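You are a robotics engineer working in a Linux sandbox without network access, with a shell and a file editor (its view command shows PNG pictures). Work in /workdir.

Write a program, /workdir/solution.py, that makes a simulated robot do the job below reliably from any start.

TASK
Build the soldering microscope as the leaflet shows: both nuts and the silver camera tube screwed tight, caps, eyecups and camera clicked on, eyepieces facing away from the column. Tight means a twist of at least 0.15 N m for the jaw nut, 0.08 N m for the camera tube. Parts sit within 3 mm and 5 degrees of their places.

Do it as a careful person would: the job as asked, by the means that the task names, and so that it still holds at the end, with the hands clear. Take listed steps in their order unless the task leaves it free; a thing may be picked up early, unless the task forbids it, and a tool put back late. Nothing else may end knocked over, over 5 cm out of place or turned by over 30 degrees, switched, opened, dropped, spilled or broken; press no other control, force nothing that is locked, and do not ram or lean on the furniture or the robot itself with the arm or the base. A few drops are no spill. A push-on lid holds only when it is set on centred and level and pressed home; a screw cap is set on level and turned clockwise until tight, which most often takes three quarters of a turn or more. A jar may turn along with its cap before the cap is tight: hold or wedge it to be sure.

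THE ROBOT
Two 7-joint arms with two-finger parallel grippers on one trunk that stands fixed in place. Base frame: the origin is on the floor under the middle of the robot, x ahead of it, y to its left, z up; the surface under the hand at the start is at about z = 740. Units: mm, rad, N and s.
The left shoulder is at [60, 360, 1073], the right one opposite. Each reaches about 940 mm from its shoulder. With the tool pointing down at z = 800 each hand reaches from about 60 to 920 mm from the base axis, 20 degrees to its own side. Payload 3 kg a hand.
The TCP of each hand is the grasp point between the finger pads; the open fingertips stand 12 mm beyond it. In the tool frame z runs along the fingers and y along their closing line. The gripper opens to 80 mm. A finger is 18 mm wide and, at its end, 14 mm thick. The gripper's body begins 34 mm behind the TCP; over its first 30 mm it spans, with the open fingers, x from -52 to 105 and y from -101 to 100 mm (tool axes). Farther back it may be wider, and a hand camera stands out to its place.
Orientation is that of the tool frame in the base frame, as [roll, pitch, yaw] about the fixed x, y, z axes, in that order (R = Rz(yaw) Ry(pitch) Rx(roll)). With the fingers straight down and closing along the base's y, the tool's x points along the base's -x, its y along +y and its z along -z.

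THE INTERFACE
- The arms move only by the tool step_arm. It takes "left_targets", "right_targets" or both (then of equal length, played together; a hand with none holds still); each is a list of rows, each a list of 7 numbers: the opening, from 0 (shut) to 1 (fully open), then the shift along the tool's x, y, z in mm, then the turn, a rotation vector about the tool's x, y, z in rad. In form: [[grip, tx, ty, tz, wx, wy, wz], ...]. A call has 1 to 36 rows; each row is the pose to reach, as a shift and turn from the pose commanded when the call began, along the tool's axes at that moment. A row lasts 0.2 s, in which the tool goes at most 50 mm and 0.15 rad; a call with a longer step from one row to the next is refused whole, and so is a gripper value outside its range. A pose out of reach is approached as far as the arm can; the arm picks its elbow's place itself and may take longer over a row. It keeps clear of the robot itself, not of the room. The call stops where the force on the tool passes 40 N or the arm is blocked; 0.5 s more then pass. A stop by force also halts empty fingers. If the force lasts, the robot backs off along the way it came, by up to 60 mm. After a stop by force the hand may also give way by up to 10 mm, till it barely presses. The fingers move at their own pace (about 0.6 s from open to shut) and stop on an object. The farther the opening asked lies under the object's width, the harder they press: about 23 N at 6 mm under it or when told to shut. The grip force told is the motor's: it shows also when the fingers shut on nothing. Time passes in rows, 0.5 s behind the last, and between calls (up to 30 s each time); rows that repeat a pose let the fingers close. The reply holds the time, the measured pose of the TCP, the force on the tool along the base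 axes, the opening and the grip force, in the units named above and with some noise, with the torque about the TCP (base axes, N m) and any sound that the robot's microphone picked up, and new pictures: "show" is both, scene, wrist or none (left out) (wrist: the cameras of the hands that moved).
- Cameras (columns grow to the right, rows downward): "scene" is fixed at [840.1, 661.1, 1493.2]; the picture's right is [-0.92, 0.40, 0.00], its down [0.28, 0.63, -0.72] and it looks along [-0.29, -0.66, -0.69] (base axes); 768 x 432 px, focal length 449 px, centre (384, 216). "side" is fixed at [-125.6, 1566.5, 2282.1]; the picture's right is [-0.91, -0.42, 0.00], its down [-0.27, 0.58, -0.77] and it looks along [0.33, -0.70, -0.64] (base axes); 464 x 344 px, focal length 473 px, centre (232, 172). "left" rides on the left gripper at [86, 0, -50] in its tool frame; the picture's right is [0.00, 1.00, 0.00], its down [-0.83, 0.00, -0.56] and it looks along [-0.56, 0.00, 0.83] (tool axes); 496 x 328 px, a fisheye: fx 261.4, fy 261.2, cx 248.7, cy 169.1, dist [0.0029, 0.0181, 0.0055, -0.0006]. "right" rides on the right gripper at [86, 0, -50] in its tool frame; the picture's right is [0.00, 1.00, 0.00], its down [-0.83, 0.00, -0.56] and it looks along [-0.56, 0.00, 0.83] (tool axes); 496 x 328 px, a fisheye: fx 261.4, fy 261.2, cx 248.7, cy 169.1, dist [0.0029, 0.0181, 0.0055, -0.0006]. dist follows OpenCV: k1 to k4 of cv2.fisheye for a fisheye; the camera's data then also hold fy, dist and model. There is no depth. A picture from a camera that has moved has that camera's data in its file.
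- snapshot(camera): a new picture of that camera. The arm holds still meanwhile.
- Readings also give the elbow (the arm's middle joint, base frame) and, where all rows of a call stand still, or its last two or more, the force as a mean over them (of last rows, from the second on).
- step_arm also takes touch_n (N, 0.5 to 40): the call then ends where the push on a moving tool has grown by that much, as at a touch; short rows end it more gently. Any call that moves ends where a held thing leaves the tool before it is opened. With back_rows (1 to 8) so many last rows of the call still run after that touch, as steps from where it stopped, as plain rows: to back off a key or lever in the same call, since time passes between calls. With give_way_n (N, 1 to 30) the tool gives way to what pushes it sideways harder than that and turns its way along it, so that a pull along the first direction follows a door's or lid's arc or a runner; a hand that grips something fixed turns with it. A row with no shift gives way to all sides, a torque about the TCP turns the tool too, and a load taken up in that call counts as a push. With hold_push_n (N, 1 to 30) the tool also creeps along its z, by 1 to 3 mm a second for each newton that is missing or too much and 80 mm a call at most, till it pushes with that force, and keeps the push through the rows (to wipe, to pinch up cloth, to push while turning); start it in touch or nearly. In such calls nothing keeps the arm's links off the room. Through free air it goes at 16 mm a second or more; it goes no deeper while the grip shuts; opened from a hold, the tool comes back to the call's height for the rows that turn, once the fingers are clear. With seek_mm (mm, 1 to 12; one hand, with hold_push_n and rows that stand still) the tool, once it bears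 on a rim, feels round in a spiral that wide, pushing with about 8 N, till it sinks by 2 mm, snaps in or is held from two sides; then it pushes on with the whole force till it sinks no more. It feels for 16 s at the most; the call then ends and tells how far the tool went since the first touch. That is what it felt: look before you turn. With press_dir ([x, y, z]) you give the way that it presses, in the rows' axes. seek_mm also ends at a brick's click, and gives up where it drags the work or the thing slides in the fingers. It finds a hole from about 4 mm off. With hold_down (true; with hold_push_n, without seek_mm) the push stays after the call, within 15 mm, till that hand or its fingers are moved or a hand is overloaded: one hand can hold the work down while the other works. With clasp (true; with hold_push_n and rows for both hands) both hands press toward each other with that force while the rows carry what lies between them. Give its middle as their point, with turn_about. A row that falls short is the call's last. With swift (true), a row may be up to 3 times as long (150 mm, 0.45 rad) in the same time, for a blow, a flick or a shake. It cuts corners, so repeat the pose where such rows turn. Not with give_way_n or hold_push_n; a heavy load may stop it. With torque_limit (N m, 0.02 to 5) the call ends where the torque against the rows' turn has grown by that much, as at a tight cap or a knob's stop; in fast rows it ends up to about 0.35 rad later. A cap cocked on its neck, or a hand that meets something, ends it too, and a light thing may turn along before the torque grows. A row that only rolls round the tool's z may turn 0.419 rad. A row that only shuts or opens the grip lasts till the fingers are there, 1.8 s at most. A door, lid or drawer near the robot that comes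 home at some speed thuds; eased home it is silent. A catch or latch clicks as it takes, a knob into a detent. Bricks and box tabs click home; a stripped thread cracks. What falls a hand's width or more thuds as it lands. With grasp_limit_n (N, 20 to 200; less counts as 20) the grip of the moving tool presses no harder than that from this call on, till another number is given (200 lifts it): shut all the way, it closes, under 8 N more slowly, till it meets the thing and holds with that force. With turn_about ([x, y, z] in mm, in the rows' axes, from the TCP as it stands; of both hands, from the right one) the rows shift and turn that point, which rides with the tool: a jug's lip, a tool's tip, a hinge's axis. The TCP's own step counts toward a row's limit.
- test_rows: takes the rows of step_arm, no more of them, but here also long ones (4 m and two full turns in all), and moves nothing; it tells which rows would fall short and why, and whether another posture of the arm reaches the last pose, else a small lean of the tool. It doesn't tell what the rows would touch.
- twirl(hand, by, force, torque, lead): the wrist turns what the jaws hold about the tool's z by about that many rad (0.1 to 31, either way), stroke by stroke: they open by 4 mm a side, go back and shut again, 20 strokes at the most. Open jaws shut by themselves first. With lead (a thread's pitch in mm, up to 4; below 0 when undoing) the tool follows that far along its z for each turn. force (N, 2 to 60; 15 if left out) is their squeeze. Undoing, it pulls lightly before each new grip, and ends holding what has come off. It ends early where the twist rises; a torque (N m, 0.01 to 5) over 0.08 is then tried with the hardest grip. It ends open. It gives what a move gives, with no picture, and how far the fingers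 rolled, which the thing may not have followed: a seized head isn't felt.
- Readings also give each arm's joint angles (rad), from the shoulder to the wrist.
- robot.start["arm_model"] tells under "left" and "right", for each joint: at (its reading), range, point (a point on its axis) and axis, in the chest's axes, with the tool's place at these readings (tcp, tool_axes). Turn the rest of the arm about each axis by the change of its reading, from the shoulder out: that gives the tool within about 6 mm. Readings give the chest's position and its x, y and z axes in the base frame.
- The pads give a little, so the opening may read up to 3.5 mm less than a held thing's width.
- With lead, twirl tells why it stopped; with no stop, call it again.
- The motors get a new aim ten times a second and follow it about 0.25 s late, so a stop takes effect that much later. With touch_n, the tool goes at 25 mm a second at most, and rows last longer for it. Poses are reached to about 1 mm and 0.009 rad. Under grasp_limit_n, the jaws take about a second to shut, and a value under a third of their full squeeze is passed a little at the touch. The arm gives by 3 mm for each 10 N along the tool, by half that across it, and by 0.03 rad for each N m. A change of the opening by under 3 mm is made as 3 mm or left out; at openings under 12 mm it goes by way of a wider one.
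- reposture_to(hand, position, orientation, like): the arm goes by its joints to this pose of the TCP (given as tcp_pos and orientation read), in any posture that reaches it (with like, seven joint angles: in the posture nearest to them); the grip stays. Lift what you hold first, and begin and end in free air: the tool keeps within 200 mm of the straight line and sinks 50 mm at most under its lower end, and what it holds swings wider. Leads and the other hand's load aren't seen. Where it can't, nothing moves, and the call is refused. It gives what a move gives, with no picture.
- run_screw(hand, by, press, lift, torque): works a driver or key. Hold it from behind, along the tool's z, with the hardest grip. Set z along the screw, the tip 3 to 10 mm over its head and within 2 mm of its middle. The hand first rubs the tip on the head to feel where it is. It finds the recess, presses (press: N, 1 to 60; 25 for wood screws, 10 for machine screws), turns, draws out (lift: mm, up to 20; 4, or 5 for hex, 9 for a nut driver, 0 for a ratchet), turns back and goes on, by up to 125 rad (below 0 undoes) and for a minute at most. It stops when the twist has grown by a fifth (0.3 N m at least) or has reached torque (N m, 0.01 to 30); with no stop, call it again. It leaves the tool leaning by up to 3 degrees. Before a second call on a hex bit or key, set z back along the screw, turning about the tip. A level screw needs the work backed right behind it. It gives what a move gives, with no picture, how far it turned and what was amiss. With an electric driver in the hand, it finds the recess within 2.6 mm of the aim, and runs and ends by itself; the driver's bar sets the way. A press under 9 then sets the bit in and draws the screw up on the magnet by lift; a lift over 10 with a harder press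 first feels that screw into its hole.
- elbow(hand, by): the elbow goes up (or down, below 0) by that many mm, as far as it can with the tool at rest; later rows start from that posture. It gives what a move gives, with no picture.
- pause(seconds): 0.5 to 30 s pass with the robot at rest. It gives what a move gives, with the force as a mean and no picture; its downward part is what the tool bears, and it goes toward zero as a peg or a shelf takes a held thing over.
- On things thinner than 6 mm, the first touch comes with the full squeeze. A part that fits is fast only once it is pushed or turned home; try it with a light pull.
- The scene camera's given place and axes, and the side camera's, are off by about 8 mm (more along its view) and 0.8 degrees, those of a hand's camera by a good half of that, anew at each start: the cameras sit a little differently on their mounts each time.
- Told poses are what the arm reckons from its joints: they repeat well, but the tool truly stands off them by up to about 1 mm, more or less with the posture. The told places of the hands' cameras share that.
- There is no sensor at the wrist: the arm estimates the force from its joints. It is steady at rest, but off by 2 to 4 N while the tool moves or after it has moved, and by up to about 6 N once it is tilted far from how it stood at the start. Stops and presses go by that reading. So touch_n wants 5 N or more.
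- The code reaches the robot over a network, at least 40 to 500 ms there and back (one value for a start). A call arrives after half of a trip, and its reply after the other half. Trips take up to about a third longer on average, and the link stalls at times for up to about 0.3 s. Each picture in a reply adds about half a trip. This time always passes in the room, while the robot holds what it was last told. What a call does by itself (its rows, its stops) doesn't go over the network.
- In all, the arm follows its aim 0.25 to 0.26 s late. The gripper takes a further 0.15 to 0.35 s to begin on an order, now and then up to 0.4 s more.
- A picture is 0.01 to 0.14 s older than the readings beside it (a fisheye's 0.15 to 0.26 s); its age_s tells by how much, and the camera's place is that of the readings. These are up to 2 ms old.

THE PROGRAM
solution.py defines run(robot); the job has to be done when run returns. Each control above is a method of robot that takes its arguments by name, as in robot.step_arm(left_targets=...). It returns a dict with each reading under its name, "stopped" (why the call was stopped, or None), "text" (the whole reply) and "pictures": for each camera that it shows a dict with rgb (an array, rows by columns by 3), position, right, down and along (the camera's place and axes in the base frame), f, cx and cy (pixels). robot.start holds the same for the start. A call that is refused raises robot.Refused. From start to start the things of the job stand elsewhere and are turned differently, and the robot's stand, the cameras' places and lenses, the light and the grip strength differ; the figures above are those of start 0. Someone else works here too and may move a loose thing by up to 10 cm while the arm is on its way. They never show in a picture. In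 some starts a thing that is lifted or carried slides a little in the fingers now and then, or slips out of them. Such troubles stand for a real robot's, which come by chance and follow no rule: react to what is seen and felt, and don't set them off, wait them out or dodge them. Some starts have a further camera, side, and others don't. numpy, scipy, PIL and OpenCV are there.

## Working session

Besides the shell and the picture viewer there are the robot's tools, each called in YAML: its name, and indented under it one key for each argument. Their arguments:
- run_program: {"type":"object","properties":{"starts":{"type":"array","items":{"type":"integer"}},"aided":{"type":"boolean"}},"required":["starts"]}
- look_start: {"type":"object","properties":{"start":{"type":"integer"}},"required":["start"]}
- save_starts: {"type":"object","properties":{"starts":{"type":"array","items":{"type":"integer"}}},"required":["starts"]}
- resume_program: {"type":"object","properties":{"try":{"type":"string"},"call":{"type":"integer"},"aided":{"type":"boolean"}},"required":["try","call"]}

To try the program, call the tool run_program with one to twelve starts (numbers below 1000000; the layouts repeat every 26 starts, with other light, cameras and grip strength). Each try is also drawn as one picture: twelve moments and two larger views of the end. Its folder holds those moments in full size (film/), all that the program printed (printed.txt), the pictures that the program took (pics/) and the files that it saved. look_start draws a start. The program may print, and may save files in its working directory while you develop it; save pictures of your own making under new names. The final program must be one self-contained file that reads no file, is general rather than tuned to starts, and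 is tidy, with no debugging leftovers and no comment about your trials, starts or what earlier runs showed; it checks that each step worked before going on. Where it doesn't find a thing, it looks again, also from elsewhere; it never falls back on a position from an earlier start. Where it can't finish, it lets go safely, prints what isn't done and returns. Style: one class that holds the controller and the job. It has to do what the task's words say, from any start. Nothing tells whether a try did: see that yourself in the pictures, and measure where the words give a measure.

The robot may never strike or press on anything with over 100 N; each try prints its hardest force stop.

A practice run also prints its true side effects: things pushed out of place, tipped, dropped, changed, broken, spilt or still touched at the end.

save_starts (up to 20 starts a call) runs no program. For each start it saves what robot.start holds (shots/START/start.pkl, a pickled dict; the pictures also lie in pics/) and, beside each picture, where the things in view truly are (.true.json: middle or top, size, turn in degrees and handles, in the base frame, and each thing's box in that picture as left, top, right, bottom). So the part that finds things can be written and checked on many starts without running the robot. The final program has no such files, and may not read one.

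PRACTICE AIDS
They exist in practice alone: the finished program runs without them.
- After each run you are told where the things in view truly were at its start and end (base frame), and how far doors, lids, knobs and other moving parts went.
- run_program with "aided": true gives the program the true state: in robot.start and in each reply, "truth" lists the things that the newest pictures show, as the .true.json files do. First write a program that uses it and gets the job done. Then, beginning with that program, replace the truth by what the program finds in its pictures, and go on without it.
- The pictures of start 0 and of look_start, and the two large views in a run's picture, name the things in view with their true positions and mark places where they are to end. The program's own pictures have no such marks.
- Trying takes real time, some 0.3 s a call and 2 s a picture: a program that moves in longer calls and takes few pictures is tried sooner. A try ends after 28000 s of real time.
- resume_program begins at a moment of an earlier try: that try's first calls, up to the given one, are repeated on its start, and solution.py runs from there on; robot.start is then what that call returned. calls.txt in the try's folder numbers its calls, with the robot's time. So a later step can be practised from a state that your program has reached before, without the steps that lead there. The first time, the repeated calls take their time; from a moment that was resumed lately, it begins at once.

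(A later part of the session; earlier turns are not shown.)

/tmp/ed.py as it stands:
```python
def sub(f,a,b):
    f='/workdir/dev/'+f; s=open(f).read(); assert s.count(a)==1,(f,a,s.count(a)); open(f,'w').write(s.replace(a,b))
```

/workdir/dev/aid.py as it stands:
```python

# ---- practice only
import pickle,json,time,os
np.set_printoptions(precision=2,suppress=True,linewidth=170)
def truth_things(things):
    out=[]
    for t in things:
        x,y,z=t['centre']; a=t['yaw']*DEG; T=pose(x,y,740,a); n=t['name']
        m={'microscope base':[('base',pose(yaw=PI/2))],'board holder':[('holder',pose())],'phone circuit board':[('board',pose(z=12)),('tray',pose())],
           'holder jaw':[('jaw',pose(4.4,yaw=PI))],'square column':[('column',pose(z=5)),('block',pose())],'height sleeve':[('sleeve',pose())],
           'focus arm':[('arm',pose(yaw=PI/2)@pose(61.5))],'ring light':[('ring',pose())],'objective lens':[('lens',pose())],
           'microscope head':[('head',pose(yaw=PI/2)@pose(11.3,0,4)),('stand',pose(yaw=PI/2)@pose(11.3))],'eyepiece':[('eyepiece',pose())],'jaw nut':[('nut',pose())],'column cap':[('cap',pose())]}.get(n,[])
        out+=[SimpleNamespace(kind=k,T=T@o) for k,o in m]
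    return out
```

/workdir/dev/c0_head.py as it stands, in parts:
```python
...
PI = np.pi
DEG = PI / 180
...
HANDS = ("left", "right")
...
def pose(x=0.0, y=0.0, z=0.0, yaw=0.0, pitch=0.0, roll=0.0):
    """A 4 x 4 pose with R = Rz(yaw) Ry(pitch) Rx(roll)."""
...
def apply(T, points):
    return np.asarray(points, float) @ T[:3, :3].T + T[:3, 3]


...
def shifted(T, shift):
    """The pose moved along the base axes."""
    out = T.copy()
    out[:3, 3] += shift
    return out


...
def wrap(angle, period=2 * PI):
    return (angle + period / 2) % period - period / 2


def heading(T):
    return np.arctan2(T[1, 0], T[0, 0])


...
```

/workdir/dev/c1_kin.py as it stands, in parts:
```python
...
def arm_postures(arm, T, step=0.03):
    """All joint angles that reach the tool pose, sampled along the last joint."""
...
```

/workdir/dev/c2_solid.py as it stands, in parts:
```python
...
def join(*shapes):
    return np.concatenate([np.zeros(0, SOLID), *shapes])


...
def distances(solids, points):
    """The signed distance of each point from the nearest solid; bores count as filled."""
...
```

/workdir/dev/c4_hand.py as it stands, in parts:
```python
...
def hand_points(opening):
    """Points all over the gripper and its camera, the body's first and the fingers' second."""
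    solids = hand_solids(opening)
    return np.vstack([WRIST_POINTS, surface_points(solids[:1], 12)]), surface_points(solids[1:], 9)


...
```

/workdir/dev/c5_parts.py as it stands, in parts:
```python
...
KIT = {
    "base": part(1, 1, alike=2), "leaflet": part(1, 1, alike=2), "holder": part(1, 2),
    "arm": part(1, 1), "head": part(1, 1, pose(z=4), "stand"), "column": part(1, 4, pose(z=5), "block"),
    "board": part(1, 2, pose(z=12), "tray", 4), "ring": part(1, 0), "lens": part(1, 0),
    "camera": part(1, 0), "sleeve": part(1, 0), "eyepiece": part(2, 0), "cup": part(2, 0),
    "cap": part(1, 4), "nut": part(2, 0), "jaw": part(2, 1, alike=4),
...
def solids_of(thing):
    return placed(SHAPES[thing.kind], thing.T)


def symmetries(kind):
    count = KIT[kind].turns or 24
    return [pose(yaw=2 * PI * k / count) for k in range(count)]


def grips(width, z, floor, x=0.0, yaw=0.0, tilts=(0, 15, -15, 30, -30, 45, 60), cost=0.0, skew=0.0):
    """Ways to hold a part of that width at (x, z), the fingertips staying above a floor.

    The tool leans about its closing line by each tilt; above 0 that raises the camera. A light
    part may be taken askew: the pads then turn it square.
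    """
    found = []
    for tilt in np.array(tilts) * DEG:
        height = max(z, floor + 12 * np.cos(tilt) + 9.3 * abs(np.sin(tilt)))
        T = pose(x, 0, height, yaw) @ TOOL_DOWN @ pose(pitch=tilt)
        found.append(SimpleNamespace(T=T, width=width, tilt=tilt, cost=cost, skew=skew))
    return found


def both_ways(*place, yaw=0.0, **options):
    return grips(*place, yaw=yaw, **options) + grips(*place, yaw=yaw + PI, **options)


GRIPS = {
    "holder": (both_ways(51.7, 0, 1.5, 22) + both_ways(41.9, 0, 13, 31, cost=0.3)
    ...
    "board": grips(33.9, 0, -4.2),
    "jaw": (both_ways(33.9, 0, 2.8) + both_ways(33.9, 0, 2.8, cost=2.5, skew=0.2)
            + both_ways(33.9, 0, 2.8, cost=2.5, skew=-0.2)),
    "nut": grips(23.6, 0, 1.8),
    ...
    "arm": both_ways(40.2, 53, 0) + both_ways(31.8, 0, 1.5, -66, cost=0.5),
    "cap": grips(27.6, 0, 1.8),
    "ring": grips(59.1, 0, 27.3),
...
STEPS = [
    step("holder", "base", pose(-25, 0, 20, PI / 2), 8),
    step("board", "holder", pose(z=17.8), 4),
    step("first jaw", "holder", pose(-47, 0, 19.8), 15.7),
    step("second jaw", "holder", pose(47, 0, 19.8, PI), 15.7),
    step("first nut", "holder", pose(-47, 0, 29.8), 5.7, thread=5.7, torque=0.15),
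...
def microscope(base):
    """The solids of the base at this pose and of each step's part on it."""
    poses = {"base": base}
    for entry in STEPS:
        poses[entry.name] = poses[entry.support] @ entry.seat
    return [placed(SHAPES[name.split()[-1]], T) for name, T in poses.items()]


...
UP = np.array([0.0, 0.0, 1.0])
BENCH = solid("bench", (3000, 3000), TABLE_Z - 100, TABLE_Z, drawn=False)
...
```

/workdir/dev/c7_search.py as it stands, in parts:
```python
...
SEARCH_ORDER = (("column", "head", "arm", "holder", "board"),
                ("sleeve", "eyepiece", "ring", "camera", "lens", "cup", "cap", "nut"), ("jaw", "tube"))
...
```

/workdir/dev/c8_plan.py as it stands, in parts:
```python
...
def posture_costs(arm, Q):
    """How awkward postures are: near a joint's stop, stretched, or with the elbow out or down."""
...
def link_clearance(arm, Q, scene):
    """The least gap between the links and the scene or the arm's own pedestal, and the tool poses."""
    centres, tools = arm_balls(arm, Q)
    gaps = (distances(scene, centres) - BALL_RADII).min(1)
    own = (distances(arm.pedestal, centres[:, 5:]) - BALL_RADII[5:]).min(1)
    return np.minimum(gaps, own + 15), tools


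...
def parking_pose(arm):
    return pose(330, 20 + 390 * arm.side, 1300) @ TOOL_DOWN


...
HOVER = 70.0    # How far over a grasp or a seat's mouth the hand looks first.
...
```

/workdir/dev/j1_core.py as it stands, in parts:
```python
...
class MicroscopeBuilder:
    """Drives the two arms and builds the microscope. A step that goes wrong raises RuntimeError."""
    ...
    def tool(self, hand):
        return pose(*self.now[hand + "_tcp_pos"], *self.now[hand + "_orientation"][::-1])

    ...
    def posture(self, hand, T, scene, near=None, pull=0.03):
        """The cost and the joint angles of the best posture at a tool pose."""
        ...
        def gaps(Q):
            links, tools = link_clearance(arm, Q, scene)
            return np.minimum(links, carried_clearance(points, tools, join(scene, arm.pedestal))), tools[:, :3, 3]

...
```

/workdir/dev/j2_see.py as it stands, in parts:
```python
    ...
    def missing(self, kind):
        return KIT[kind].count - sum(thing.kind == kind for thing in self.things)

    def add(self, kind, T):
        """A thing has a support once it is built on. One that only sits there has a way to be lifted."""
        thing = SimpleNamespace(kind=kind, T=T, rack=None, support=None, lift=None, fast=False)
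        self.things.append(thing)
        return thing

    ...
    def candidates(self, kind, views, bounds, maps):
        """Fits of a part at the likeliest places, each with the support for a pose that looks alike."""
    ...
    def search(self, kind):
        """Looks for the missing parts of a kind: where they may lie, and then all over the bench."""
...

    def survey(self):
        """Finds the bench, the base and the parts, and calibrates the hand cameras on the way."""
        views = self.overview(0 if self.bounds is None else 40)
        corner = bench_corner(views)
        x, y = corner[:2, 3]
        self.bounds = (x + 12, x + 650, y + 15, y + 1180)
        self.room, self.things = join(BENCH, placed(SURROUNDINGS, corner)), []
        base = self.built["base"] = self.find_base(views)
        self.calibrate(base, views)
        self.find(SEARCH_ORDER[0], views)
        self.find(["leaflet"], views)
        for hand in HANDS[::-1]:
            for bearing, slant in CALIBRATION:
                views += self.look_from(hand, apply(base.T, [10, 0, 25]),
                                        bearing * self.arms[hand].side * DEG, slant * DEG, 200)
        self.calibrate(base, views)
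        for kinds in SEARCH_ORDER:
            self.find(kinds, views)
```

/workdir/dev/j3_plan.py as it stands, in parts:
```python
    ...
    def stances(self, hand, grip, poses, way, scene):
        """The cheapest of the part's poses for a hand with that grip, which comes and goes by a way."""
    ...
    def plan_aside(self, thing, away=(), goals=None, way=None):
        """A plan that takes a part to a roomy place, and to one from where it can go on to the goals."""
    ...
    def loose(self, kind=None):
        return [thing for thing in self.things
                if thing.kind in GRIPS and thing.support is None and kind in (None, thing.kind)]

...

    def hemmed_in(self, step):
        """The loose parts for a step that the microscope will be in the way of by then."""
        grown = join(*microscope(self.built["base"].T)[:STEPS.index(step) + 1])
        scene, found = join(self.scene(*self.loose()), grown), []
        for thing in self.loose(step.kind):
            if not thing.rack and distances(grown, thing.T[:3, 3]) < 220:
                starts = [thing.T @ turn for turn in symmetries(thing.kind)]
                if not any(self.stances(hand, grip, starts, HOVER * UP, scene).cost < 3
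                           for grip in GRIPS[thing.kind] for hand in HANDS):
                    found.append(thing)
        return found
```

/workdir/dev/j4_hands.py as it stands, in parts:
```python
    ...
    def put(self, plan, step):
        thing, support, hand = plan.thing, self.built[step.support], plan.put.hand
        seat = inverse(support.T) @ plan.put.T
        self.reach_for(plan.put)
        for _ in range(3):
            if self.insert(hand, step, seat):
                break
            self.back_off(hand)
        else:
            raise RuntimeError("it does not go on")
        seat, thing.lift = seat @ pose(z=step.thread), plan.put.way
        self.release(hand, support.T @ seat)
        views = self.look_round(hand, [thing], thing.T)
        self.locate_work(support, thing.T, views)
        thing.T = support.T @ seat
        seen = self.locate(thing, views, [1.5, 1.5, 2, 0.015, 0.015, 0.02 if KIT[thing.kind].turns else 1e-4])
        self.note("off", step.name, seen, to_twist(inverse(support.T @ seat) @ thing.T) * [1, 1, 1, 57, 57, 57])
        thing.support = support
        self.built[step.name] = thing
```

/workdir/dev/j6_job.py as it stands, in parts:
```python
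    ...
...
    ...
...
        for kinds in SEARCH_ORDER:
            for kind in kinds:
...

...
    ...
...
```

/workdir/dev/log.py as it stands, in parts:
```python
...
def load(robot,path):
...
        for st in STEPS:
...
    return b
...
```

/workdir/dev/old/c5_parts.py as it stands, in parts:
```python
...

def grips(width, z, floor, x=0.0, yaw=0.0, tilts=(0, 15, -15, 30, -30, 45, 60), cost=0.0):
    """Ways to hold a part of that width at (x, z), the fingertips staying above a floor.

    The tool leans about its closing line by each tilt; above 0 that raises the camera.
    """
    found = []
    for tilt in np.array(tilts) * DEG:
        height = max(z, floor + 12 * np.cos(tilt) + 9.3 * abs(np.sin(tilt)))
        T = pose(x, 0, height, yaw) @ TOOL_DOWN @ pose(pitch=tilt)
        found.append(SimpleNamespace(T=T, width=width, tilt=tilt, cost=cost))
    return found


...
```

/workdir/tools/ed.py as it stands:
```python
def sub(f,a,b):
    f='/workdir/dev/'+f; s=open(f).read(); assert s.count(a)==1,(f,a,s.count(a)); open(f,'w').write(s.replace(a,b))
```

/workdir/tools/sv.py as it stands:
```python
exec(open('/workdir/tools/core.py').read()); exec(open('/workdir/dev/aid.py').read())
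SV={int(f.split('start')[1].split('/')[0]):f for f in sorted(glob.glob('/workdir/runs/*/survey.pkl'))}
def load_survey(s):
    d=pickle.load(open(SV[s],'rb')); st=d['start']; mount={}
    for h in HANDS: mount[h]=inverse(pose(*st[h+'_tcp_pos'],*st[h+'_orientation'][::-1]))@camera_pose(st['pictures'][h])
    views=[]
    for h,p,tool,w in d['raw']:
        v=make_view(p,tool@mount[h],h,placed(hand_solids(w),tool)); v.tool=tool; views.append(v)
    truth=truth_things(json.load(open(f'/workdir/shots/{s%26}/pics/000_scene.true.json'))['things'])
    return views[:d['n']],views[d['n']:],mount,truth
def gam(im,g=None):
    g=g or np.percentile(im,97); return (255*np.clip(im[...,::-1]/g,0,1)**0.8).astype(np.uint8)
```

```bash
        The last strokes are short, and on the tube the pads then lie across the way in which the
        head, which is loose in the objective, drags it along.
        """
        thing, support = self.built[step.name], self.built[step.support]
        turns = [pose(), pose(yaw=PI)] if step.kind == "tube" else symmetries(step.kind)
        stance, seat = self.come_over(step, GRIPS[step.kind], turns, step.thread)
        hand, grip, T = stance.hand, stance.grip, support.T @ seat
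        self.glide(hand, T @ pose(z=20) @ grip.T)
        self.glide(hand, T @ grip.T, step=5, touch_n=8)
        low, high = self.free_turns(hand, T, grip, self.scene(thing), 2.8)
        turned, resisted = 0.0, 0
        self.note("screw", hand, grip.tilt / DEG, round(low, 1), round(high, 1))
        while resisted < 2:
            if turned > 2 * PI * step.thread + 12 or high - low < 0.3:
                raise RuntimeError("it does not get tight")
            stroke = min(max(0 if resisted else 2 * PI * step.thread - 2 - turned, 0.4), high - low)
            start = np.clip(stroke / 2, low + stroke, high)
            T = support.T @ seat @ pose(z=-min(turned / (2 * PI), step.thread))
            self.glide(hand, T @ pose(yaw=start) @ grip.T)
            self.glide(hand, T @ pose(yaw=start - stroke) @ grip.T, opening=grip.width - SQUEEZE)
            twist, width = self.now[hand + "_ft_torque"][2], self.now[hand + "_grip_width"]
            self.glide(hand, opening=opening_for(grip))
            twist -= self.now[hand + "_ft_torque"][2]
            resisted = resisted + 1 if twist > step.torque + 0.02 else 0
            turned += stroke
            self.note("stroke", round(turned, 1), round(twist, 2), width)
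        thing.T, thing.fast = support.T @ step.seat, True
        self.glide(hand, opening=grip.width + 4 * JAW_PLAY if step.kind == "tube" else None)
        self.back_off(hand)

    def push_home(self, step):
        """Presses a part with the fingertips till it clicks."""
        thing, support = self.built[step.name], self.built[step.support]
        stance, seat = self.come_over(step, PUSHES[step.kind], symmetries(step.kind), 0)
        hand, T = stance.hand, support.T @ seat
        self.glide(hand, T @ pose(z=9) @ stance.grip.T, step=15)
        self.sounds = []
        self.glide(hand, T @ pose(z=-3) @ stance.grip.T, step=1.5, touch_n=7)
        thing.fast = self.press_home(hand, -T[:3, 2])
        self.back_off(hand)
        if not thing.fast:
            thing.support = None
            del self.built[step.name]
            raise RuntimeError("it does not click")

    def head_error(self):
        return wrap(heading(self.built["base"].T) - heading(self.built["head"].T))

    def locate_head(self, hand):
        """Finds how far the head has been turned."""
        head = self.built["head"]
        group, top = self.carried_by(head), head.T @ pose(-20, 0, 100)
        views = self.look_round(hand, group, top)
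        turns = [head.T @ pose(yaw=yaw) @ inverse(head.T) for yaw in np.arange(-96, 37, 12) * DEG]
        item = max((self.sight(group, views, [1, 1, 0.6, 0.008, 0.008, 0.1], head.T, turn) for turn in turns),
                   key=lambda item: item.support)
        if item.support < HINT:
            raise RuntimeError("the head is not seen")
        self.move(head, item.T)

    def head_handles(self):
        """The kind and pose of the outermost round thing on each eye tube."""
        for name, tube in zip(("first", "second"), EYE_TUBES):
            outer = self.built.get(name + " cup") or self.built.get(name + " eyepiece")
            yield (outer.kind, outer.T) if outer else ("eyepiece", self.built["head"].T @ tube @ pose(z=-41))

    def straighten_head(self):
        """Turns the head till the eyepieces face away from the column."""
        head = self.built["head"]
        for _ in range(5):
            self.note("head error", round(self.head_error() / DEG, 1))
            if abs(self.head_error()) < 2 * DEG:
                return
            angle = np.clip(self.head_error(), -0.7, 0.7)
            turn, best = head.T @ pose(yaw=angle) @ inverse(head.T), SimpleNamespace(cost=MOST_AWKWARD)
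            scene, rest = self.scene(), self.scene(*self.carried_by(head))
            for kind, T in self.head_handles():
                for hand, grip, spin in product(HANDS, GRIPS[kind][:3], symmetries(kind)[::2]):
                    stance = self.stances(hand, grip, [T @ spin], HOVER * T[:3, 2], scene)
                    if stance.cost < best.cost:
                        after = self.stances(hand, grip, [turn @ T @ spin], HOVER * turn[:3, :3] @ T[:3, 2], rest)
                        stance.cost = max(stance.cost, after.cost)
                        best = min(best, stance, key=lambda stance: stance.cost)
            if best.cost == MOST_AWKWARD:
                raise RuntimeError("no hand can get at the head")
            hand, hold = best.hand, inverse(head.T) @ best.T
            self.reach_for(best)
            self.locate_work(head, best.T, self.look_round(hand, self.carried_by(head), best.T))
            self.glide(hand, head.T @ hold @ pose(z=25) @ best.grip.T)
            self.grasp(hand, head.T @ hold, best.grip)
            angle = np.clip(self.head_error(), -0.7, 0.7)
            for share in np.linspace(0, 1, 2 + int(abs(angle) / 0.15))[1:]:
                self.glide(hand, head.T @ pose(yaw=share * angle) @ hold @ best.grip.T, step=4)
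            self.move(head, head.T @ pose(yaw=angle) @ inverse(head.T))
            best.way = HOVER * (head.T @ hold)[:3, 2]
            best.high = shifted(self.aim[hand], best.way)
            self.glide(hand, opening=opening_for(best.grip))
            self.back_off(hand)
            self.locate_head(hand)
        raise RuntimeError("the head does not stay straight")
E
cat > dev/j6_job.py <<'E'

    # ------------------------------------------------------------ the job

    def recover(self):
        """Brings the hands into free air, and puts back what they hold."""
        for hand in HANDS:
            thing, stance = self.held[hand], self.stance[hand]
            if thing and (not self.holds(hand) or "left the tool" in self.now["text"]):
                self.held[hand] = None
                self.forget(thing, self.tool(hand)[:3, 3])
            if stance:
                if not self.held[hand] and self.opening[hand] < opening_for(stance.grip):
                    self.glide(hand, opening=opening_for(stance.grip))
                self.back_off(hand)
            if self.held[hand]:
                self.set_down(thing.origin)

    def persist(self, action, *arguments):
        """Tries an action again and again, each time from a safe state."""
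        for tries_left in range(5, -1, -1):
            try:
                self.recover()
                return action(*arguments)
            except RuntimeError as trouble:
                self.note("TROUBLE", trouble)
                if not tries_left:
                    raise

    def account_for_parts(self):
        for kinds in SEARCH_ORDER:
            for kind in kinds:
                self.search(kind)

    def make_room(self):
        """Sets aside the parts that could no longer be taken once the microscope has grown."""
        for step in STEPS:
            for _ in range(4):
                self.account_for_parts()
                things = self.hemmed_in(step)
                if not things:
                    break
                self.set_aside(things[0])

    def prepare(self, step):
        """A plan for a step. Till there is one, the part or its neighbours are set aside."""
        for _ in range(5):
            self.account_for_parts()
            goal = self.built[step.support].T @ step.seat
            if step.kind == "head":
                goal = goal @ pose(yaw=heading(self.built["base"].T) - heading(goal))
            goals, way = [goal @ turn for turn in symmetries(step.kind)], goal[:3, 2] * (step.lead + 50)
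            things = self.loose(step.kind)
            things = [thing for thing in things if thing.lift is not None] or things
            plan = self.plan(things, goals, way)
            if plan:
                return plan
            self.set_aside(things[0], goals, way)
        raise RuntimeError(f"no hand can bring the {step.name} to its place")

    def do(self, step):
        if step.name not in self.built:
            plan = self.prepare(step)
            self.pick(plan)
            self.put(plan, step)
        thing = self.built[step.name]
        if step.thread and not thing.fast:
            self.screw(step)
        if step.click and not thing.fast:
            self.push_home(step)
        if step.kind == "tube" or step is STEPS[-1]:
            self.locate_head(next(hand for hand in HANDS if self.stance[hand]))
            self.straighten_head()

    def build(self):
        done = 0
        try:
            self.persist(self.survey)
            self.persist(self.make_room)
            for step in STEPS:
                self.persist(self.do, step)
                done += 1
        except RuntimeError as trouble:
            print(f"Stopped, as {trouble}. Not done: {', '.join(step.name for step in STEPS[done:])}.")
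        self.persist(self.rest)

    def rest(self):
        for hand in HANDS:
            self.park(hand)


def run(robot):
    MicroscopeBuilder(robot).build()
E
cat > dev/log.py <<'E'

# ---- practice only: logging and checkpoints
import traceback,sys
REC=[]; NC=[0]; VERB=[False]; MB=MicroscopeBuilder; BRIEF=[]
def _t(line): open('trace.txt','a').write(line+'\n')
def _note(self,*a):
    line=' '.join(str(x) for x in a); _t('* '+line)
    if a[0] in('TROUBLE','ASIDE','SEARCH') or VERB[0]: BRIEF.append(f'#{NC[0]} '+line)
MB.note=_note
_call=MB.call
def _c(self,control,**o):
    try: r=_call(self,control,**o)
    finally: NC[0]+=1
    h=o.get('hand') or ('left' if 'left_targets' in o else 'right')
    if control!='snapshot':
        t=r['text']; extra=' | '.join(l for l in t.split('\n') if not l.startswith(('left_','right_','left joints','right joints','clock','chest','Picture','picture')) and l.strip())
        _t(f"  #{NC[0]} {control[:5]} {h[0]} {[k for k in o if k not in('hand','left_targets','right_targets','position','orientation','like')]} p={np.array(r[h+'_tcp_pos'])} F={np.array(r[h+'_wrist_force'])} Tz={r[h+'_ft_torque'][2]} w={r[h+'_grip_width']} g={r[h+'_finger_force']} t={r['clock']} {extra.replace('; the commanded pose now lies on the row'+chr(39)+'s line, as far along as the tool got','').replace('the force on the tool changed by as much as was asked','touch')[:400]}")
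        if 'heard' in extra and 'snap' not in extra: BRIEF.append(f'#{NC[0]} '+extra[extra.index('heard'):][:30])
    return r
MB.call=_c
_look=MB.look
def _l(self,hand,goal=None):
    v=_look(self,hand,goal); v.n=NC[0]; v.key=float(v.image[::37,::41].sum()); return v
MB.look=_l
_fit=fit
def fit(shape,T,doubt,views,scene,axes=None):
    it=_fit(shape,T,doubt,views,scene,axes); f=sys._getframe(1); loc=f.f_locals
    while f.f_code.co_name in('sight','<genexpr>','locate'): f=f.f_back
    who=f.f_code.co_name
    if who!='candidates':
        kind=[k for k in SHAPES if SHAPES[k] is shape]; kind=kind[0] if kind else '+'.join(t.kind for t in loc.get('things',[]))
        REC.append(dict(who=who,kind=kind,shape=shape,T0=T,T=it.T,doubt=doubt,axes=axes,scene=scene,support=it.support,call=NC[0],views=[{k:x for k,x in vars(v).items() if k not in('image','layers')} for v in views]))
        _t(f"  [{len(REC)-1}] {who} {kind} sup {it.support:.2f} seen {it.seen:.0f} move {it.move*[1,1,1,57,57,57]} err {it.error[:3]}")
    return it
def _wrap(name,before=None,after=None):
    old=getattr(MB,name)
    def new(self,*a,**k):
        if before: before(self,*a,**k)
        r=old(self,*a,**k)
        return after(self,r,*a,**k) if after else r
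    setattr(MB,name,new)
def _cands(self,r,kind,*a):
    r=list(r); _t(f'  cand {kind} '+' '.join(f'{i.T[0,3]:.0f},{i.T[1,3]:.0f}:{i.support:.2f}/{i.rival:.2f}' for i in r)); return r
_wrap('candidates',after=_cands)
_wrap('pick',lambda b,p:b.note('pick',p.thing.kind,p.thing.T[:3,3],p.take.hand,round(p.take.grip.tilt/DEG),p.take.grip.T[:3,3],p.take.grip.skew,round(p.take.cost,1),round(p.put.cost,1)))
_wrap('set_down',lambda b,s:b.note('ASIDE',b.held[s.hand].kind,s.T[:2,3].round()))
_wrap('look_about',lambda b,p:b.note('SEARCH',[k for k in KIT if b.missing(k)],p[:2].round()))
_wrap('push_home',lambda b,s:b.note('TROUBLE push_home',s.name) or BRIEF.append(f'#{NC[0]} push_home {s.name}'))
_wrap('persist',lambda b,f,*a:save(b,a[0].name if a else f.__name__))
def _short(self,r,hand,step,seat):
    self.note('inserted',r,to_twist(inverse(self.built[step.support].T@seat)@self.tool(hand)@self.held[hand].in_hand)*[1,1,1,57,57,57],self.sounds)
    if not r: BRIEF.append(f'#{NC[0]} not in: {step.name}')
    return r
_wrap('insert',after=_short)
def save(b,name):
    pickle.dump(({k:v for k,v in vars(b).items() if k not in('robot',)}|{'now':{k:v for k,v in b.now.items() if k not in('pictures','truth')}},NC[0]),open(f'ck_{name.replace(" ","_")}.pkl','wb')); _t(f"== before {name} call {NC[0]} clock {b.now['clock']} cpu {time.process_time():.0f}")
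def load(robot,path):
    b=MB.__new__(MB); d,NC[0]=pickle.load(open(path,'rb')); vars(b).update(d); b.robot=robot; b.now=d.get('now',{})|dict(robot.start); b.sounds=[]
    if 'stance' not in d:
        b.stance=dict.fromkeys(HANDS); b.hints={k:[] for k in KIT}; b.chance=np.random.default_rng(0)
        for t in b.things: t.T=rigid(t.T); t.support=None; t.lift=None; t.fast=False
        for st in STEPS:
            if st.name in b.built: b.built[st.name].support=b.built[st.support]; b.built[st.name].fast=True
    return b
def finish(b):
    save(b,'end'); pickle.dump(REC,open('rec.pkl','wb')); print('; '.join(BRIEF)[-1800:]); print('calls',NC[0],'clock',b.now['clock'],'cpu',round(time.process_time()))
def guarded(b,f):
    try: f()
    except Exception: traceback.print_exc(file=sys.stdout)
    finish(b)
def run(robot):
    b=MB(robot); guarded(b,b.build)
def resume(robot,run,name,last=None):
    import glob
    b=load(robot,glob.glob(f'/workdir/runs/{run}_*')[0]+f'/ck_{name.replace(" ","_")}.pkl'); names=[s.name for s in STEPS]
    def go():
        if name=='make_room': b.persist(b.make_room)
        for st in STEPS[names.index(name) if name in names else 0:names.index(last)+1 if last else None]: b.persist(b.do,st)
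    guarded(b,go)
E
cat > dev/r1.py <<'E'
def run(robot):
    VERB[0]=True; resume(robot,'022','first cup')
E
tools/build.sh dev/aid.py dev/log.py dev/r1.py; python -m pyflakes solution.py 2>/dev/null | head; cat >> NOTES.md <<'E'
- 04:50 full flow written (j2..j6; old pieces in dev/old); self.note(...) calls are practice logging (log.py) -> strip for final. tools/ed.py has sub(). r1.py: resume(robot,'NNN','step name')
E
```

```text
2056 solution.py
```

```bash
cd /workdir; rm /tmp/mock*.pkl; cat > tools/mock.py <<'E'
exec(open('/workdir/tools/sv.py').read())
exec(compile(''.join(open(f).read() for f in sorted(glob.glob('/workdir/dev/j[0-9]_*.py'))),'jobs','exec'))
MicroscopeBuilder.note=lambda *a:None
def mock(s):
    f=f'/tmp/mock{s}.pkl'
    if s not in SV:
        return from_ck(sorted(f for k in (s,s+26,s+52,s+78) for f in glob.glob(f'/workdir/runs/*_start{k}/ck_holder.pkl')+glob.glob(f'/workdir/runs/*_start{k}/ck_make_room.pkl'))[-1])
    d=pickle.load(open(SV[s],'rb')); b=MicroscopeBuilder(SimpleNamespace(start=d['start'],Refused=KeyError))
    if os.path.exists(f):
        b.things,b.built,b.room,b.bounds,b.mount,b.hints=pickle.load(open(f,'rb'))
    else:
        V,C,m,tr=load_survey(s); b.overview=lambda stray=0:list(V)
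        def lf(h,*a):
            k=[i for i,v in enumerate(C) if v.hand==h]
            if not k: return []
            v=C.pop(k[0]); v.T=v.tool@b.mount[h]; return [v]
        b.look_from=lf
        t0=time.time(); b.survey(); print('survey',s,round(time.time()-t0),{k:np.round(b.hints[k])[:,:2].tolist() if b.hints[k] else [] for k in KIT if b.missing(k)})
        for t in b.things:
            ts=[u for u in tr if u.kind==t.kind]
            if ts:
                u=min(ts,key=lambda u:np.linalg.norm(u.T[:3,3]-t.T[:3,3])); e=np.linalg.norm(u.T[:2,3]-t.T[:2,3]); n=KIT[t.kind].turns if t.kind in KIT else 0
                a=wrap(heading(t.T)-heading(u.T),2*PI/n)/DEG if n else 0
                if e>2.5 or abs(a)>3: print('   off',t.kind,round(e,1),round(a))
        for u in tr:
            if u.kind in KIT and b.missing(u.kind) and all(np.linalg.norm(u.T[:2,3]-t.T[:2,3])>15 for t in b.things): b.add(u.kind,u.T)
        if s==4 and b.missing('tube'): b.add('tube',pose(850,-432,740,-1.6)@KIT['tube'].rest)
        pickle.dump((b.things,b.built,b.room,b.bounds,b.mount,b.hints),open(f,'wb'))
    for h in HANDS: park_mock(b,h)
    return b
def from_ck(path,parked=True):
    b=MicroscopeBuilder.__new__(MicroscopeBuilder); d,_=pickle.load(open(path,'rb')); vars(b).update(d); b.now=d.get('now',{}); b.chance=np.random.default_rng(0)
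    if parked:
        for h in HANDS: park_mock(b,h)
    return b
def park_mock(b,h):
    T=parking_pose(b.arms[h]); b.now[h+'_joint angles']=b.arms[h].at; b.now[h+'_joint angles']=b.posture(h,T,BENCH)[1]; b.now[h+'_grip_width']=50
    b.now[h+'_tcp_pos']=T[:3,3]; b.now[h+'_orientation']=Rotation.from_matrix(T[:3,:3]).as_euler('xyz')
E
cat > tools/plan.py <<'E'
exec(open('/workdir/tools/mock.py').read())
for s in map(int,sys.argv[1:]):
    b=mock(s); t0=time.time(); out=[]
    def pick(p): b.last=p
    def set_down(st): out.append(f'ASIDE({b.last.thing.kind} {b.last.take.hand[0]}{b.last.take.grip.tilt/DEG:.0f} {b.last.cost:.1f}>{st.T[0,3]:.0f},{st.T[1,3]:.0f})'); b.last.thing.T=st.T
    b.pick,b.set_down,b.account_for_parts=pick,set_down,lambda:None
    try:
        b.make_room(); out.append('|')
        for st in STEPS:
            p=b.prepare(st); t=p.thing; t.T=p.put.T; g=p.take.grip
            if p.cost>3: out.append(f'{st.kind}:{p.take.hand[0]}{g.tilt/DEG:.0f},{p.take.cost:.1f}+{p.put.cost:.1f}'+' skew'*(g.skew!=0))
            t.support=b.built[st.support]; b.built[st.name]=t
    except RuntimeError as e: out.append('FAIL '+str(e))
    print(s,round(time.time()-t0),' '.join(out),flush=True)
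E
export OMP_NUM_THREADS=1 OPENBLAS_NUM_THREADS=1; (python tools/plan.py 0 1 2 3 4 5 6 > /tmp/a.txt 2>&1 &) ; timeout 560 python tools/plan.py 7 8 9 15 19 22 24 > /tmp/b.txt 2>&1; cat /tmp/a.txt /tmp/b.txt
```

```text
survey 0 44 {'jaw': [[537.0, 400.0], [565.0, 145.0], [452.0, 137.0]]}
0 45 | sleeve:l70,1.6+3.1 tube:l90,0.4+3.5
survey 7 44 {'jaw': [[632.0, 492.0], [532.0, 364.0], [899.0, -211.0]]}
7 41 | sleeve:r70,2.9+3.1 tube:l90,0.6+3.5
survey 8 40 {'jaw': [[450.0, 351.0], [597.0, 261.0], [872.0, -405.0]], 'tube': [[553.0, -81.0], [743.0, 291.0], [447.0, 350.0]]}
Traceback (most recent call last):
  File "/workdir/tools/plan.py", line 10, in <module>
    p=b.prepare(st); t=p.thing; t.T=p.put.T; g=p.take.grip
  File "jobs", line 884, in prepare
IndexError: list index out of range
```

```bash
cd /workdir; pkill -f tools/plan.py; python - <<'E'
s=open('/workdir/tools/mock.py').read()
s=s.replace("""        if s==4 and b.missing('tube'): b.add('tube',pose(850,-432,740,-1.6)@KIT['tube'].rest)
""","""        if b.missing('tube'):
            it=max(b.candidates('tube',V,b.bounds,{}),key=lambda i:i.support-1*(s==4 and i.T[0,3]<845)); b.add('tube',it.T@KIT['tube'].rest)
""")
open('/workdir/tools/mock.py','w').write(s)
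E
rm -f /tmp/mock8.pkl; export OMP_NUM_THREADS=1 OPENBLAS_NUM_THREADS=1; (python tools/plan.py 1 2 3 4 5 6 > /tmp/a.txt 2>&1 &) ; timeout 570 python tools/plan.py 8 9 15 19 22 24 > /tmp/b.txt 2>&1; cat /tmp/a.txt /tmp/b.txt
```

```text
1 42 | sleeve:l70,1.6+2.9
survey 2 43 {'jaw': [[423.0, 372.0], [404.0, 69.0], [760.0, -132.0]]}
2 43 ASIDE(cap r30 6.7>567,-370) | sleeve:r70,2.5+3.1
survey 3 44 {'jaw': [[487.0, 388.0], [544.0, 348.0], [554.0, 172.0]]}
3 46 | ASIDE(sleeve l0 0.2>480,215) sleeve:l70,1.6+3.0
survey 4 43 {'jaw': [[542.0, 265.0], [898.0, 301.0], [914.0, -302.0]], 'tube': [[850.0, -431.0], [700.0, -321.0], [849.0, -395.0]]}
4 28 | jaw:l30,3.1+1.2 skew sleeve:l70,4.9+3.1 tube:r75,2.5+2.4
survey 5 45 {'jaw': [[419.0, 334.0], [654.0, 249.0], [504.0, 175.0]]}
5 51 ASIDE(cap l-15 6.9>597,335) | board:r30,0.4+3.1 sleeve:l70,1.8+3.0
survey 8 45 {'jaw': [[450.0, 351.0], [597.0, 261.0], [872.0, -405.0]], 'tube': [[553.0, -81.0], [743.0, 291.0], [447.0, 350.0]]}
8 42 ASIDE(tube r-90 3.8>653,-400) | sleeve:l70,4.2+2.9
survey 9 43 {'jaw': [[476.0, 119.0], [509.0, 262.0], [865.0, -284.0]]}
9 29 ASIDE(nut l30 5.5>502,395) | sleeve:l70,4.5+2.9 tube:r-90,1.5+5.3
survey 15 44 {'jaw': [[411.0, 395.0], [471.0, 341.0], [843.0, -306.0]]}
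15 1 FAIL no hand can get at the arm
survey 19 47 {'jaw': [[433.0, 451.0], [328.0, 238.0], [698.0, -65.0]]}
19 43 | sleeve:l70,3.3+3.1 tube:r90,1.0+3.4
survey 22 43 {'jaw': [[554.0, 292.0], [545.0, 470.0], [818.0, -297.0]]}
22 40 | sleeve:l70,1.8+2.9
survey 24 43 {'jaw': [[501.0, 409.0], [481.0, 268.0], [487.0, 245.0]]}
24 51 | nut:l-15,2.6+0.8 ASIDE(sleeve l30 0.7>567,275) sleeve:l70,1.6+3.0 FAIL no hand can get at the cap
```

```bash
cd /workdir; cat /tmp/a.txt | tail -3; python - <<'E'
exec(open('/workdir/tools/ed.py').read())
s=open('/workdir/dev/j3_plan.py').read(); s=s[:s.index('    def hemmed_in')]+'''    def cost_by_then(self, thing, step):
        """How awkward a loose part will be to take at its step, if the microscope is near it by then."""
        before = STEPS[:STEPS.index(step)]
        grown = join(*microscope(self.built["base"].T)[:len(before) + 1])
        if thing.rack or distances(grown, thing.T[:3, 3]) > 220:
            return 0.0
        gone = [other for earlier in before for other in self.loose(earlier.kind)]
        scene, cost = join(self.scene(thing, *gone), grown), np.inf
        for grip, hand in product(GRIPS[thing.kind], HANDS):
            if cost > 3:
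                starts = [thing.T @ pose(yaw=grip.skew) @ turn for turn in symmetries(thing.kind)]
                cost = min(cost, grip.cost + self.stances(hand, grip, starts, HOVER * UP, scene).cost)
        return cost

    def make_room(self):
        """Sets aside the parts that will be hard to take once the microscope has grown."""
        for step in STEPS:
            self.account_for_parts()
            for thing in self.loose(step.kind):
                cost = self.cost_by_then(thing, step)
                plan = cost > 3 and self.plan_aside(thing)
                if plan and plan.cost < cost - 1:
                    self.pick(plan)
                    self.set_down(plan.put)
'''
open('/workdir/dev/j3_plan.py','w').write(s)
s=open('/workdir/dev/j6_job.py').read(); a=s.index('    def account_for_parts'); b=s.index('    def prepare'); s=s[:a]+s[b:]; open('/workdir/dev/j6_job.py','w').write(s)
sub('j2_see.py','''    def survey(self):''','''    def account_for_parts(self):
        for kinds in SEARCH_ORDER:
            for kind in kinds:
                self.search(kind)

    def survey(self):''')
sub('j6_job.py','''            self.persist(self.make_room)
''','')
sub('j6_job.py','''        if step.name not in self.built:
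            plan''','''        if step.name not in self.built:
            if step.kind in ("holder", "column", "arm", "head"):
                self.make_room()
            plan''')
sub('c5_parts.py','''    "jaw": (both_ways(33.9, 0, 2.8) + both_ways(33.9, 0, 2.8, cost=2.5, skew=0.2)
            + both_ways(33.9, 0, 2.8, cost=2.5, skew=-0.2)),''','''    "jaw": or_askew(both_ways(33.9, 0, 2.8)),''')
sub('c5_parts.py','''"cap": grips(27.6, 0, 1.8),''','''"cap": or_askew(grips(27.6, 0, 1.8)),''')
sub('c5_parts.py',''', cost=0.0, skew=0.0):''',''', cost=0.0):''')
sub('c5_parts.py','''cost=cost, skew=skew))''','''cost=cost, skew=0.0))''')
sub('c5_parts.py',''' raises the camera. A light
    part may be taken askew: the pads then turn it square.
''',''' raises the camera.
''')
sub('c5_parts.py','''GRIPS = {''','''def or_askew(square):
    """A light part may also be taken askew: the pads then turn it square."""
    return square + [SimpleNamespace(**vars(grip) | {"cost": 2.0, "skew": skew})
                     for grip in square for skew in (-0.2, 0.2)]


GRIPS = {''')
sub('log.py','''        if name=='make_room': b.persist(b.make_room)
''','')
s=open('/workdir/tools/plan.py').read().replace("        b.make_room(); out.append('|')\n","").replace("            p=b.prepare(st);","""            if st.kind in ("holder", "column", "arm", "head"): b.make_room(); out.append('|')
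            p=b.prepare(st);"""); open('/workdir/tools/plan.py','w').write(s)
E
pkill -f tools/plan.py;  export OMP_NUM_THREADS=1 OPENBLAS_NUM_THREADS=1; (python tools/plan.py 6 2 5 3 > /tmp/a.txt 2>&1 &) ; timeout 570 python tools/plan.py 15 24 8 9 4 > /tmp/b.txt 2>&1; cat /tmp/a.txt /tmp/b.txt
```

```text
5 51 ASIDE(cap l-15 6.9>597,335) | board:r30,0.4+3.1 sleeve:l70,1.8+3.0
survey 6 44 {'jaw': [[514.0, 211.0], [729.0, 285.0], [747.0, -162.0]]}
6 42 ASIDE(eyepiece r30 4.0>520,-235) ASIDE(nut r30 5.8>610,110) ASIDE(tube l-45 7.8>550,397) | jaw:l-15,1.8+1.4 skew sleeve:l70,1.8+2.9 ASIDE(arm l0 0.4>565,230)
6 58 ASIDE(tube r75 1.2>552,-250) | jaw:l-15,1.8+1.4 skew ASIDE(eyepiece r30 4.2>565,200) nut:r30,4.7+0.5 | sleeve:l70,1.8+2.9 | ASIDE(arm l0 0.3>565,365) |
2 45 ASIDE(cap r15 5.5>567,-370) | | sleeve:r70,2.5+3.1 | |
5 72 ASIDE(cap l-15 6.9>597,335) | board:r30,0.4+3.1 | sleeve:l70,1.8+3.0 | |
3 53 | ASIDE(sleeve l0 0.2>480,215) | sleeve:l70,1.6+3.0 | |
15 45 | | sleeve:l70,1.8+2.9 | arm:l30,4.4+0.5 |
24 129 | nut:l-15,2.6+0.8 | ASIDE(sleeve l30 0.7>567,275) sleeve:l70,1.6+3.0 | ASIDE(tube l-60 2.1>550,275) cap:l45,4.0+0.6 skew | FAIL no hand can get at the eyepiece
8 49 ASIDE(tube r-90 3.8>653,-400) | | sleeve:l70,4.2+2.9 | |
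9 30 | nut:l30,4.6+0.3 | sleeve:l70,4.5+2.9 | | tube:r-90,1.5+5.3
4 36 | jaw:l30,3.1+1.2 skew | sleeve:l70,4.9+3.1 | | tube:r75,2.5+2.4
```

```bash
cd /workdir; cat > /tmp/p6.py <<'E'
exec(open('/workdir/tools/mock.py').read())
def who(b,t,pts):
    L=[(distances(solids_of(u),pts).min(),u.kind) for u in b.things if u is not t]+[(distances(b.room[k:k+1],pts).min(),f'room{k}') for k in range(len(b.room))]
    d,k=min(L); return f'{k}{d:.0f}'
b=mock(24); print([(t.kind,t.T[:2,3].round().tolist()) for t in b.things])
P={'base':b.built['base'].T}
for st in STEPS[:16]:
    P[st.name]=P[st.support]@st.seat; ts=b.loose(st.kind); t=max(ts,key=lambda t:np.linalg.norm(t.T[:2,3]-[496,87])); t.T=P[st.name]; t.support=1
t=b.loose('eyepiece')[0]; sc=b.scene(t); print(t.T[:3,3],b.cost_by_then(t,STEPS[16]))
for h in HANDS:
    for g in GRIPS['eyepiece'][:4]:
        body,fing=hand_points(g.width+10); out=[]
        for S in symmetries('eyepiece')[::3]:
            tool=t.T@S@g.T; Q=arm_postures(b.arms[h],tool)
            if not len(Q): continue
            c=posture_costs(b.arms[h],Q); gaps=link_clearance(b.arms[h],Q,sc)[0]
            out.append(f"[{who(b,t,apply(tool,body))} c{c.min():.1f} link{gaps.max():.0f}]")
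        print('  ',h,round(g.tilt/DEG),b.stances(h,g,[t.T@S for S in symmetries('eyepiece')],HOVER*UP,sc).cost,' '.join(out))
E
export OMP_NUM_THREADS=1 OPENBLAS_NUM_THREADS=1; python /tmp/p6.py
```

```text
[('base', [717.0, 47.0]), ('arm', [832.0, 326.0]), ('board', [495.0, 185.0]), ('tray', [495.0, 185.0]), ('holder', [626.0, 240.0]), ('head', [721.0, -116.0]), ('stand', [721.0, -116.0]), ('column', [749.0, 222.0]), ('block', [749.0, 222.0]), ('leaflet', [894.0, -210.0]), ('sleeve', [837.0, 179.0]), ('cap', [529.0, -3.0]), ('eyepiece', [578.0, -126.0]), ('ring', [820.0, -253.0]), ('nut', [516.0, -153.0]), ('nut', [607.0, -74.0]), ('eyepiece', [496.0, 87.0]), ('lens', [594.0, -225.0]), ('cup', [604.0, -315.0]), ('camera', [825.0, -332.0]), ('cup', [810.0, -181.0]), ('tube', [528.0, -61.0]), ('jaw', [481.0, 268.0]), ('jaw', [501.0, 409.0])]
[496.27  87.39 740.26] 0.26348893116768257
   left 0 0.26348893116768257 [tray57 c0.0 link42] [arm21 c0.0 link42] [base12 c0.2 link42] [base28 c0.0 link42] [base12 c0.0 link42] [arm21 c0.0 link42] [base12 c0.0 link42] [base55 c0.0 link42]
   left 15 0.18804084581768474 [arm31 c0.0 link2] [sleeve5 c0.0 link23] [base13 c0.0 link55] [sleeve44 c0.0 link77] [sleeve30 c0.0 link84] [base33 c0.0 link70] [base12 c0.0 link40] [arm39 c0.0 link11]
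   left -15 0.16690337066523628 [tray51 c0.0 link84] [base33 c0.1 link70] [base12 c0.9 link40] [base23 c0.0 link11] [base-1 c0.0 link2] [sleeve5 c0.0 link23] [base13 c0.0 link55] [room051 c0.0 link77]
   left 30 0.3358712589889349 [arm4 c0.0 link-35] [sleeve2 c0.0 link19] [base19 c0.1 link76] [tray43 c0.3 link113] [tray42 c0.2 link122] [base42 c0.1 link96] [base11 c0.0 link42] [arm15 c0.0 link-17]
   right 0 0.27123870992935484 [tray57 c0.0 link42] [arm21 c0.0 link42] [base12 c0.0 link42] [base28 c0.0 link42] [base12 c0.0 link42] [arm21 c0.0 link42] [base12 c1.1 link42] [base55 c0.0 link42]
   right 15 0.1551211790658728 [arm31 c0.0 link2] [sleeve5 c0.0 link23] [base13 c0.0 link55] [sleeve44 c0.0 link77] [sleeve30 c0.0 link83] [base33 c0.0 link70] [base12 c0.1 link40] [arm39 c0.0 link11]
   right -15 0.16209890388219572 [tray51 c0.0 link83] [base33 c0.0 link70] [base12 c0.0 link40] [base23 c0.0 link11] [base-1 c0.0 link2] [sleeve5 c0.0 link23] [base13 c1.0 link55] [room051 c0.2 link77]
   right 30 0.317414362473012 [arm4 c0.0 link-35] [sleeve2 c0.0 link19] [base19 c0.0 link76] [tray43 c0.0 link112] [tray42 c0.1 link122] [base42 c0.2 link96] [base11 c0.1 link42] [arm15 c0.0 link-17]
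```

```bash
cd /workdir; python - <<'E'
exec(open('/workdir/tools/ed.py').read())
sub('j4_hands.py','''        seat, thing.lift = seat @ pose(z=step.thread), plan.put.way
''','''        seat, thing.lift = step.seat @ pose(z=step.thread), plan.put.way
''')
sub('j6_job.py','''            if step.kind == "head":
                goal = goal @ pose(yaw=heading(self.built["base"].T) - heading(goal))
''','')
s=open('/workdir/tools/plan.py').read().replace("t.T=p.put.T;","t.T=b.built[st.support].T@st.seat;"); open('/workdir/tools/plan.py','w').write(s)
E
pkill -f tools/plan.py;  export OMP_NUM_THREADS=1 OPENBLAS_NUM_THREADS=1; (python tools/plan.py 6 2 5 3 0 1 7 > /tmp/a.txt 2>&1 &) ; timeout 570 python tools/plan.py 15 24 8 9 4 19 22 > /tmp/b.txt 2>&1; cat /tmp/a.txt /tmp/b.txt;  tools/build.sh dev/aid.py dev/log.py dev/r1.py
```

```text
6 55 ASIDE(tube r75 1.2>552,-250) | jaw:l15,1.7+1.4 skew ASIDE(eyepiece r30 4.2>565,200) nut:r30,4.7+0.3 | sleeve:l70,1.8+2.9 | ASIDE(arm l0 0.3>565,365) |
2 45 ASIDE(cap r15 5.5>567,-370) | | sleeve:r70,2.5+3.1 | |
5 64 ASIDE(cap l-15 6.9>597,335) | board:r30,0.4+3.1 | sleeve:l70,1.8+3.0 | |
3 51 | ASIDE(sleeve l0 0.2>480,215) | sleeve:l70,1.6+3.0 | |
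0 56 | | sleeve:l70,1.6+3.1 | | tube:l90,0.4+3.5
1 41 | | sleeve:l70,1.6+2.9 | |
15 44 | | sleeve:l70,1.8+2.9 | arm:l30,4.4+0.5 |
24 70 | nut:l-15,2.6+0.8 | ASIDE(sleeve l30 0.7>567,275) sleeve:l70,1.6+3.0 | cap:l15,2.4+0.1 skew | eyepiece:l60,2.0+2.7 eyepiece:r60,2.0+2.8 FAIL no hand can get at the cup
8 45 ASIDE(tube r-90 3.8>653,-400) | | sleeve:l70,4.2+2.9 | |
9 29 | nut:l30,4.6+0.3 | sleeve:l70,4.5+2.9 | | tube:r-90,1.5+5.3
4 36 | jaw:l30,3.1+1.2 skew | sleeve:l70,4.9+3.1 | | tube:r75,2.5+2.4
19 45 | | sleeve:l70,3.3+3.1 | | tube:r90,1.0+3.4
22 48 | | sleeve:l70,1.8+2.9 | |
2061 solution.py
```

```bash
cd /workdir; cat > /tmp/p6.py <<'E'
exec(open('/workdir/tools/mock.py').read())
def who(b,t,pts):
    L=[(distances(solids_of(u),pts).min(),u.kind) for u in b.things if u is not t]+[(distances(b.room[k:k+1],pts).min(),f'room{k}') for k in range(len(b.room))]
    d,k=min(L); return f'{k}{d:.0f}'
b=mock(24)
P={'base':b.built['base'].T}
for st in STEPS:
    P[st.name]=P[st.support]@st.seat
    if st.kind=='cup':
        t=b.loose('cup')[0]; sc=b.scene(t); goal=P[st.name]; print(goal[:3,3],goal[:3,2])
        for h in HANDS:
            print(h,' '.join(f"{g.tilt/DEG:.0f}:{b.stances(h,g,[pose(560,0,740)@S for S in symmetries('cup')],HOVER*UP,BENCH).cost:.1f}/{b.stances(h,g,[goal@S for S in symmetries('cup')],goal[:3,2]*57,sc).cost:.1f}/{b.stances(h,g,[goal@S for S in symmetries('cup')],goal[:3,2]*30,sc).cost:.1f}" for g in grips(35.9,0,3,tilts=(30,45,50,55,60,65,70,75,-30,-45,-60))))
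            g=grips(35.9,0,3,tilts=(60,))[0]; body,fing=hand_points(g.width+10); out=[]
            for S in symmetries('cup'):
                tool=goal@S@g.T; Q=arm_postures(b.arms[h],tool); Q2=arm_postures(b.arms[h],shifted(tool,goal[:3,2]*57))
                if not len(Q): continue
                c=posture_costs(b.arms[h],Q); gaps=link_clearance(b.arms[h],Q,sc)[0]
                out.append(f"[{who(b,t,apply(tool,body))} {who(b,t,apply(tool,fing))} c{c.min():.1f} link{gaps.max():.0f} hi{len(Q2)}]")
            print('   ',' '.join(out))
    ts=b.loose(st.kind); t=ts[0]; t.T=P[st.name]; t.support=1
E
export OMP_NUM_THREADS=1 OPENBLAS_NUM_THREADS=1; python /tmp/p6.py
```

```text
[ 802.29   73.7  1028.84] [ 0.57 -0.03  0.82]
left 30:0.6/inf/inf 45:1.4/inf/1.6 50:2.6/2.0/0.9 55:inf/1.2/1.1 60:inf/1.4/1.4 65:inf/1.7/1.7 70:inf/2.2/2.2 75:inf/2.9/2.5 -30:2.8/inf/inf -45:inf/inf/1.5 -60:inf/1.0/0.9
    [camera3 eyepiece10 c0.0 link51 hi48] [camera4 eyepiece7 c0.0 link47 hi43] [camera4 eyepiece10 c0.4 link43 hi0] [eyepiece30 eyepiece10 c3.4 link81 hi0] [eyepiece30 eyepiece10 c3.1 link81 hi9] [camera24 eyepiece10 c1.5 link81 hi27] [camera23 eyepiece10 c0.4 link68 hi46] [camera15 eyepiece10 c0.0 link57 hi49]
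right 30:0.6/inf/inf 45:1.4/inf/inf 50:2.6/inf/inf 55:inf/inf/inf 60:inf/inf/4.0 65:inf/inf/inf 70:inf/inf/inf 75:inf/inf/inf -30:2.8/inf/inf -45:inf/inf/inf -60:inf/inf/inf
    [camera4 eyepiece7 c0.5 link47 hi0] [camera4 eyepiece10 c0.2 link43 hi0] [camera5 eyepiece10 c0.7 link46 hi0] [eyepiece2 eyepiece10 c2.7 link45 hi0]
[ 799.52   11.76 1028.84] [ 0.57 -0.03  0.82]
left 30:0.6/inf/inf 45:1.4/inf/inf 50:2.6/inf/3.4 55:inf/5.3/3.0 60:inf/4.7/2.8 65:inf/inf/1.9 70:inf/2.5/2.2 75:inf/2.8/2.8 -30:2.8/inf/inf -45:inf/inf/inf -60:inf/inf/2.8
    [camera3 cup2 c0.0 link51 hi40] [camera15 cup5 c0.3 link57 hi0] [cup-2 cup8 c2.9 link33 hi0] [cup0 cup3 c1.3 link43 hi22] [cup0 cup-1 c0.2 link44 hi43] [camera4 cup-1 c0.0 link47 hi44]
right 30:0.6/inf/inf 45:1.4/inf/inf 50:2.6/inf/1.9 55:inf/inf/1.1 60:inf/1.3/1.1 65:inf/1.4/1.4 70:inf/1.8/1.8 75:inf/2.5/2.5 -30:2.8/inf/inf -45:inf/inf/inf -60:inf/1.2/0.9
    [camera3 cup2 c0.1 link51 hi0] [camera15 cup5 c0.0 link57 hi42] [camera23 cup5 c0.0 link68 hi43] [camera24 eyepiece10 c0.8 link81 hi37] [eyepiece30 eyepiece10 c2.2 link81 hi7] [eyepiece30 eyepiece10 c5.4 link81 hi0] [camera4 cup-1 c1.9 link47 hi0]
```

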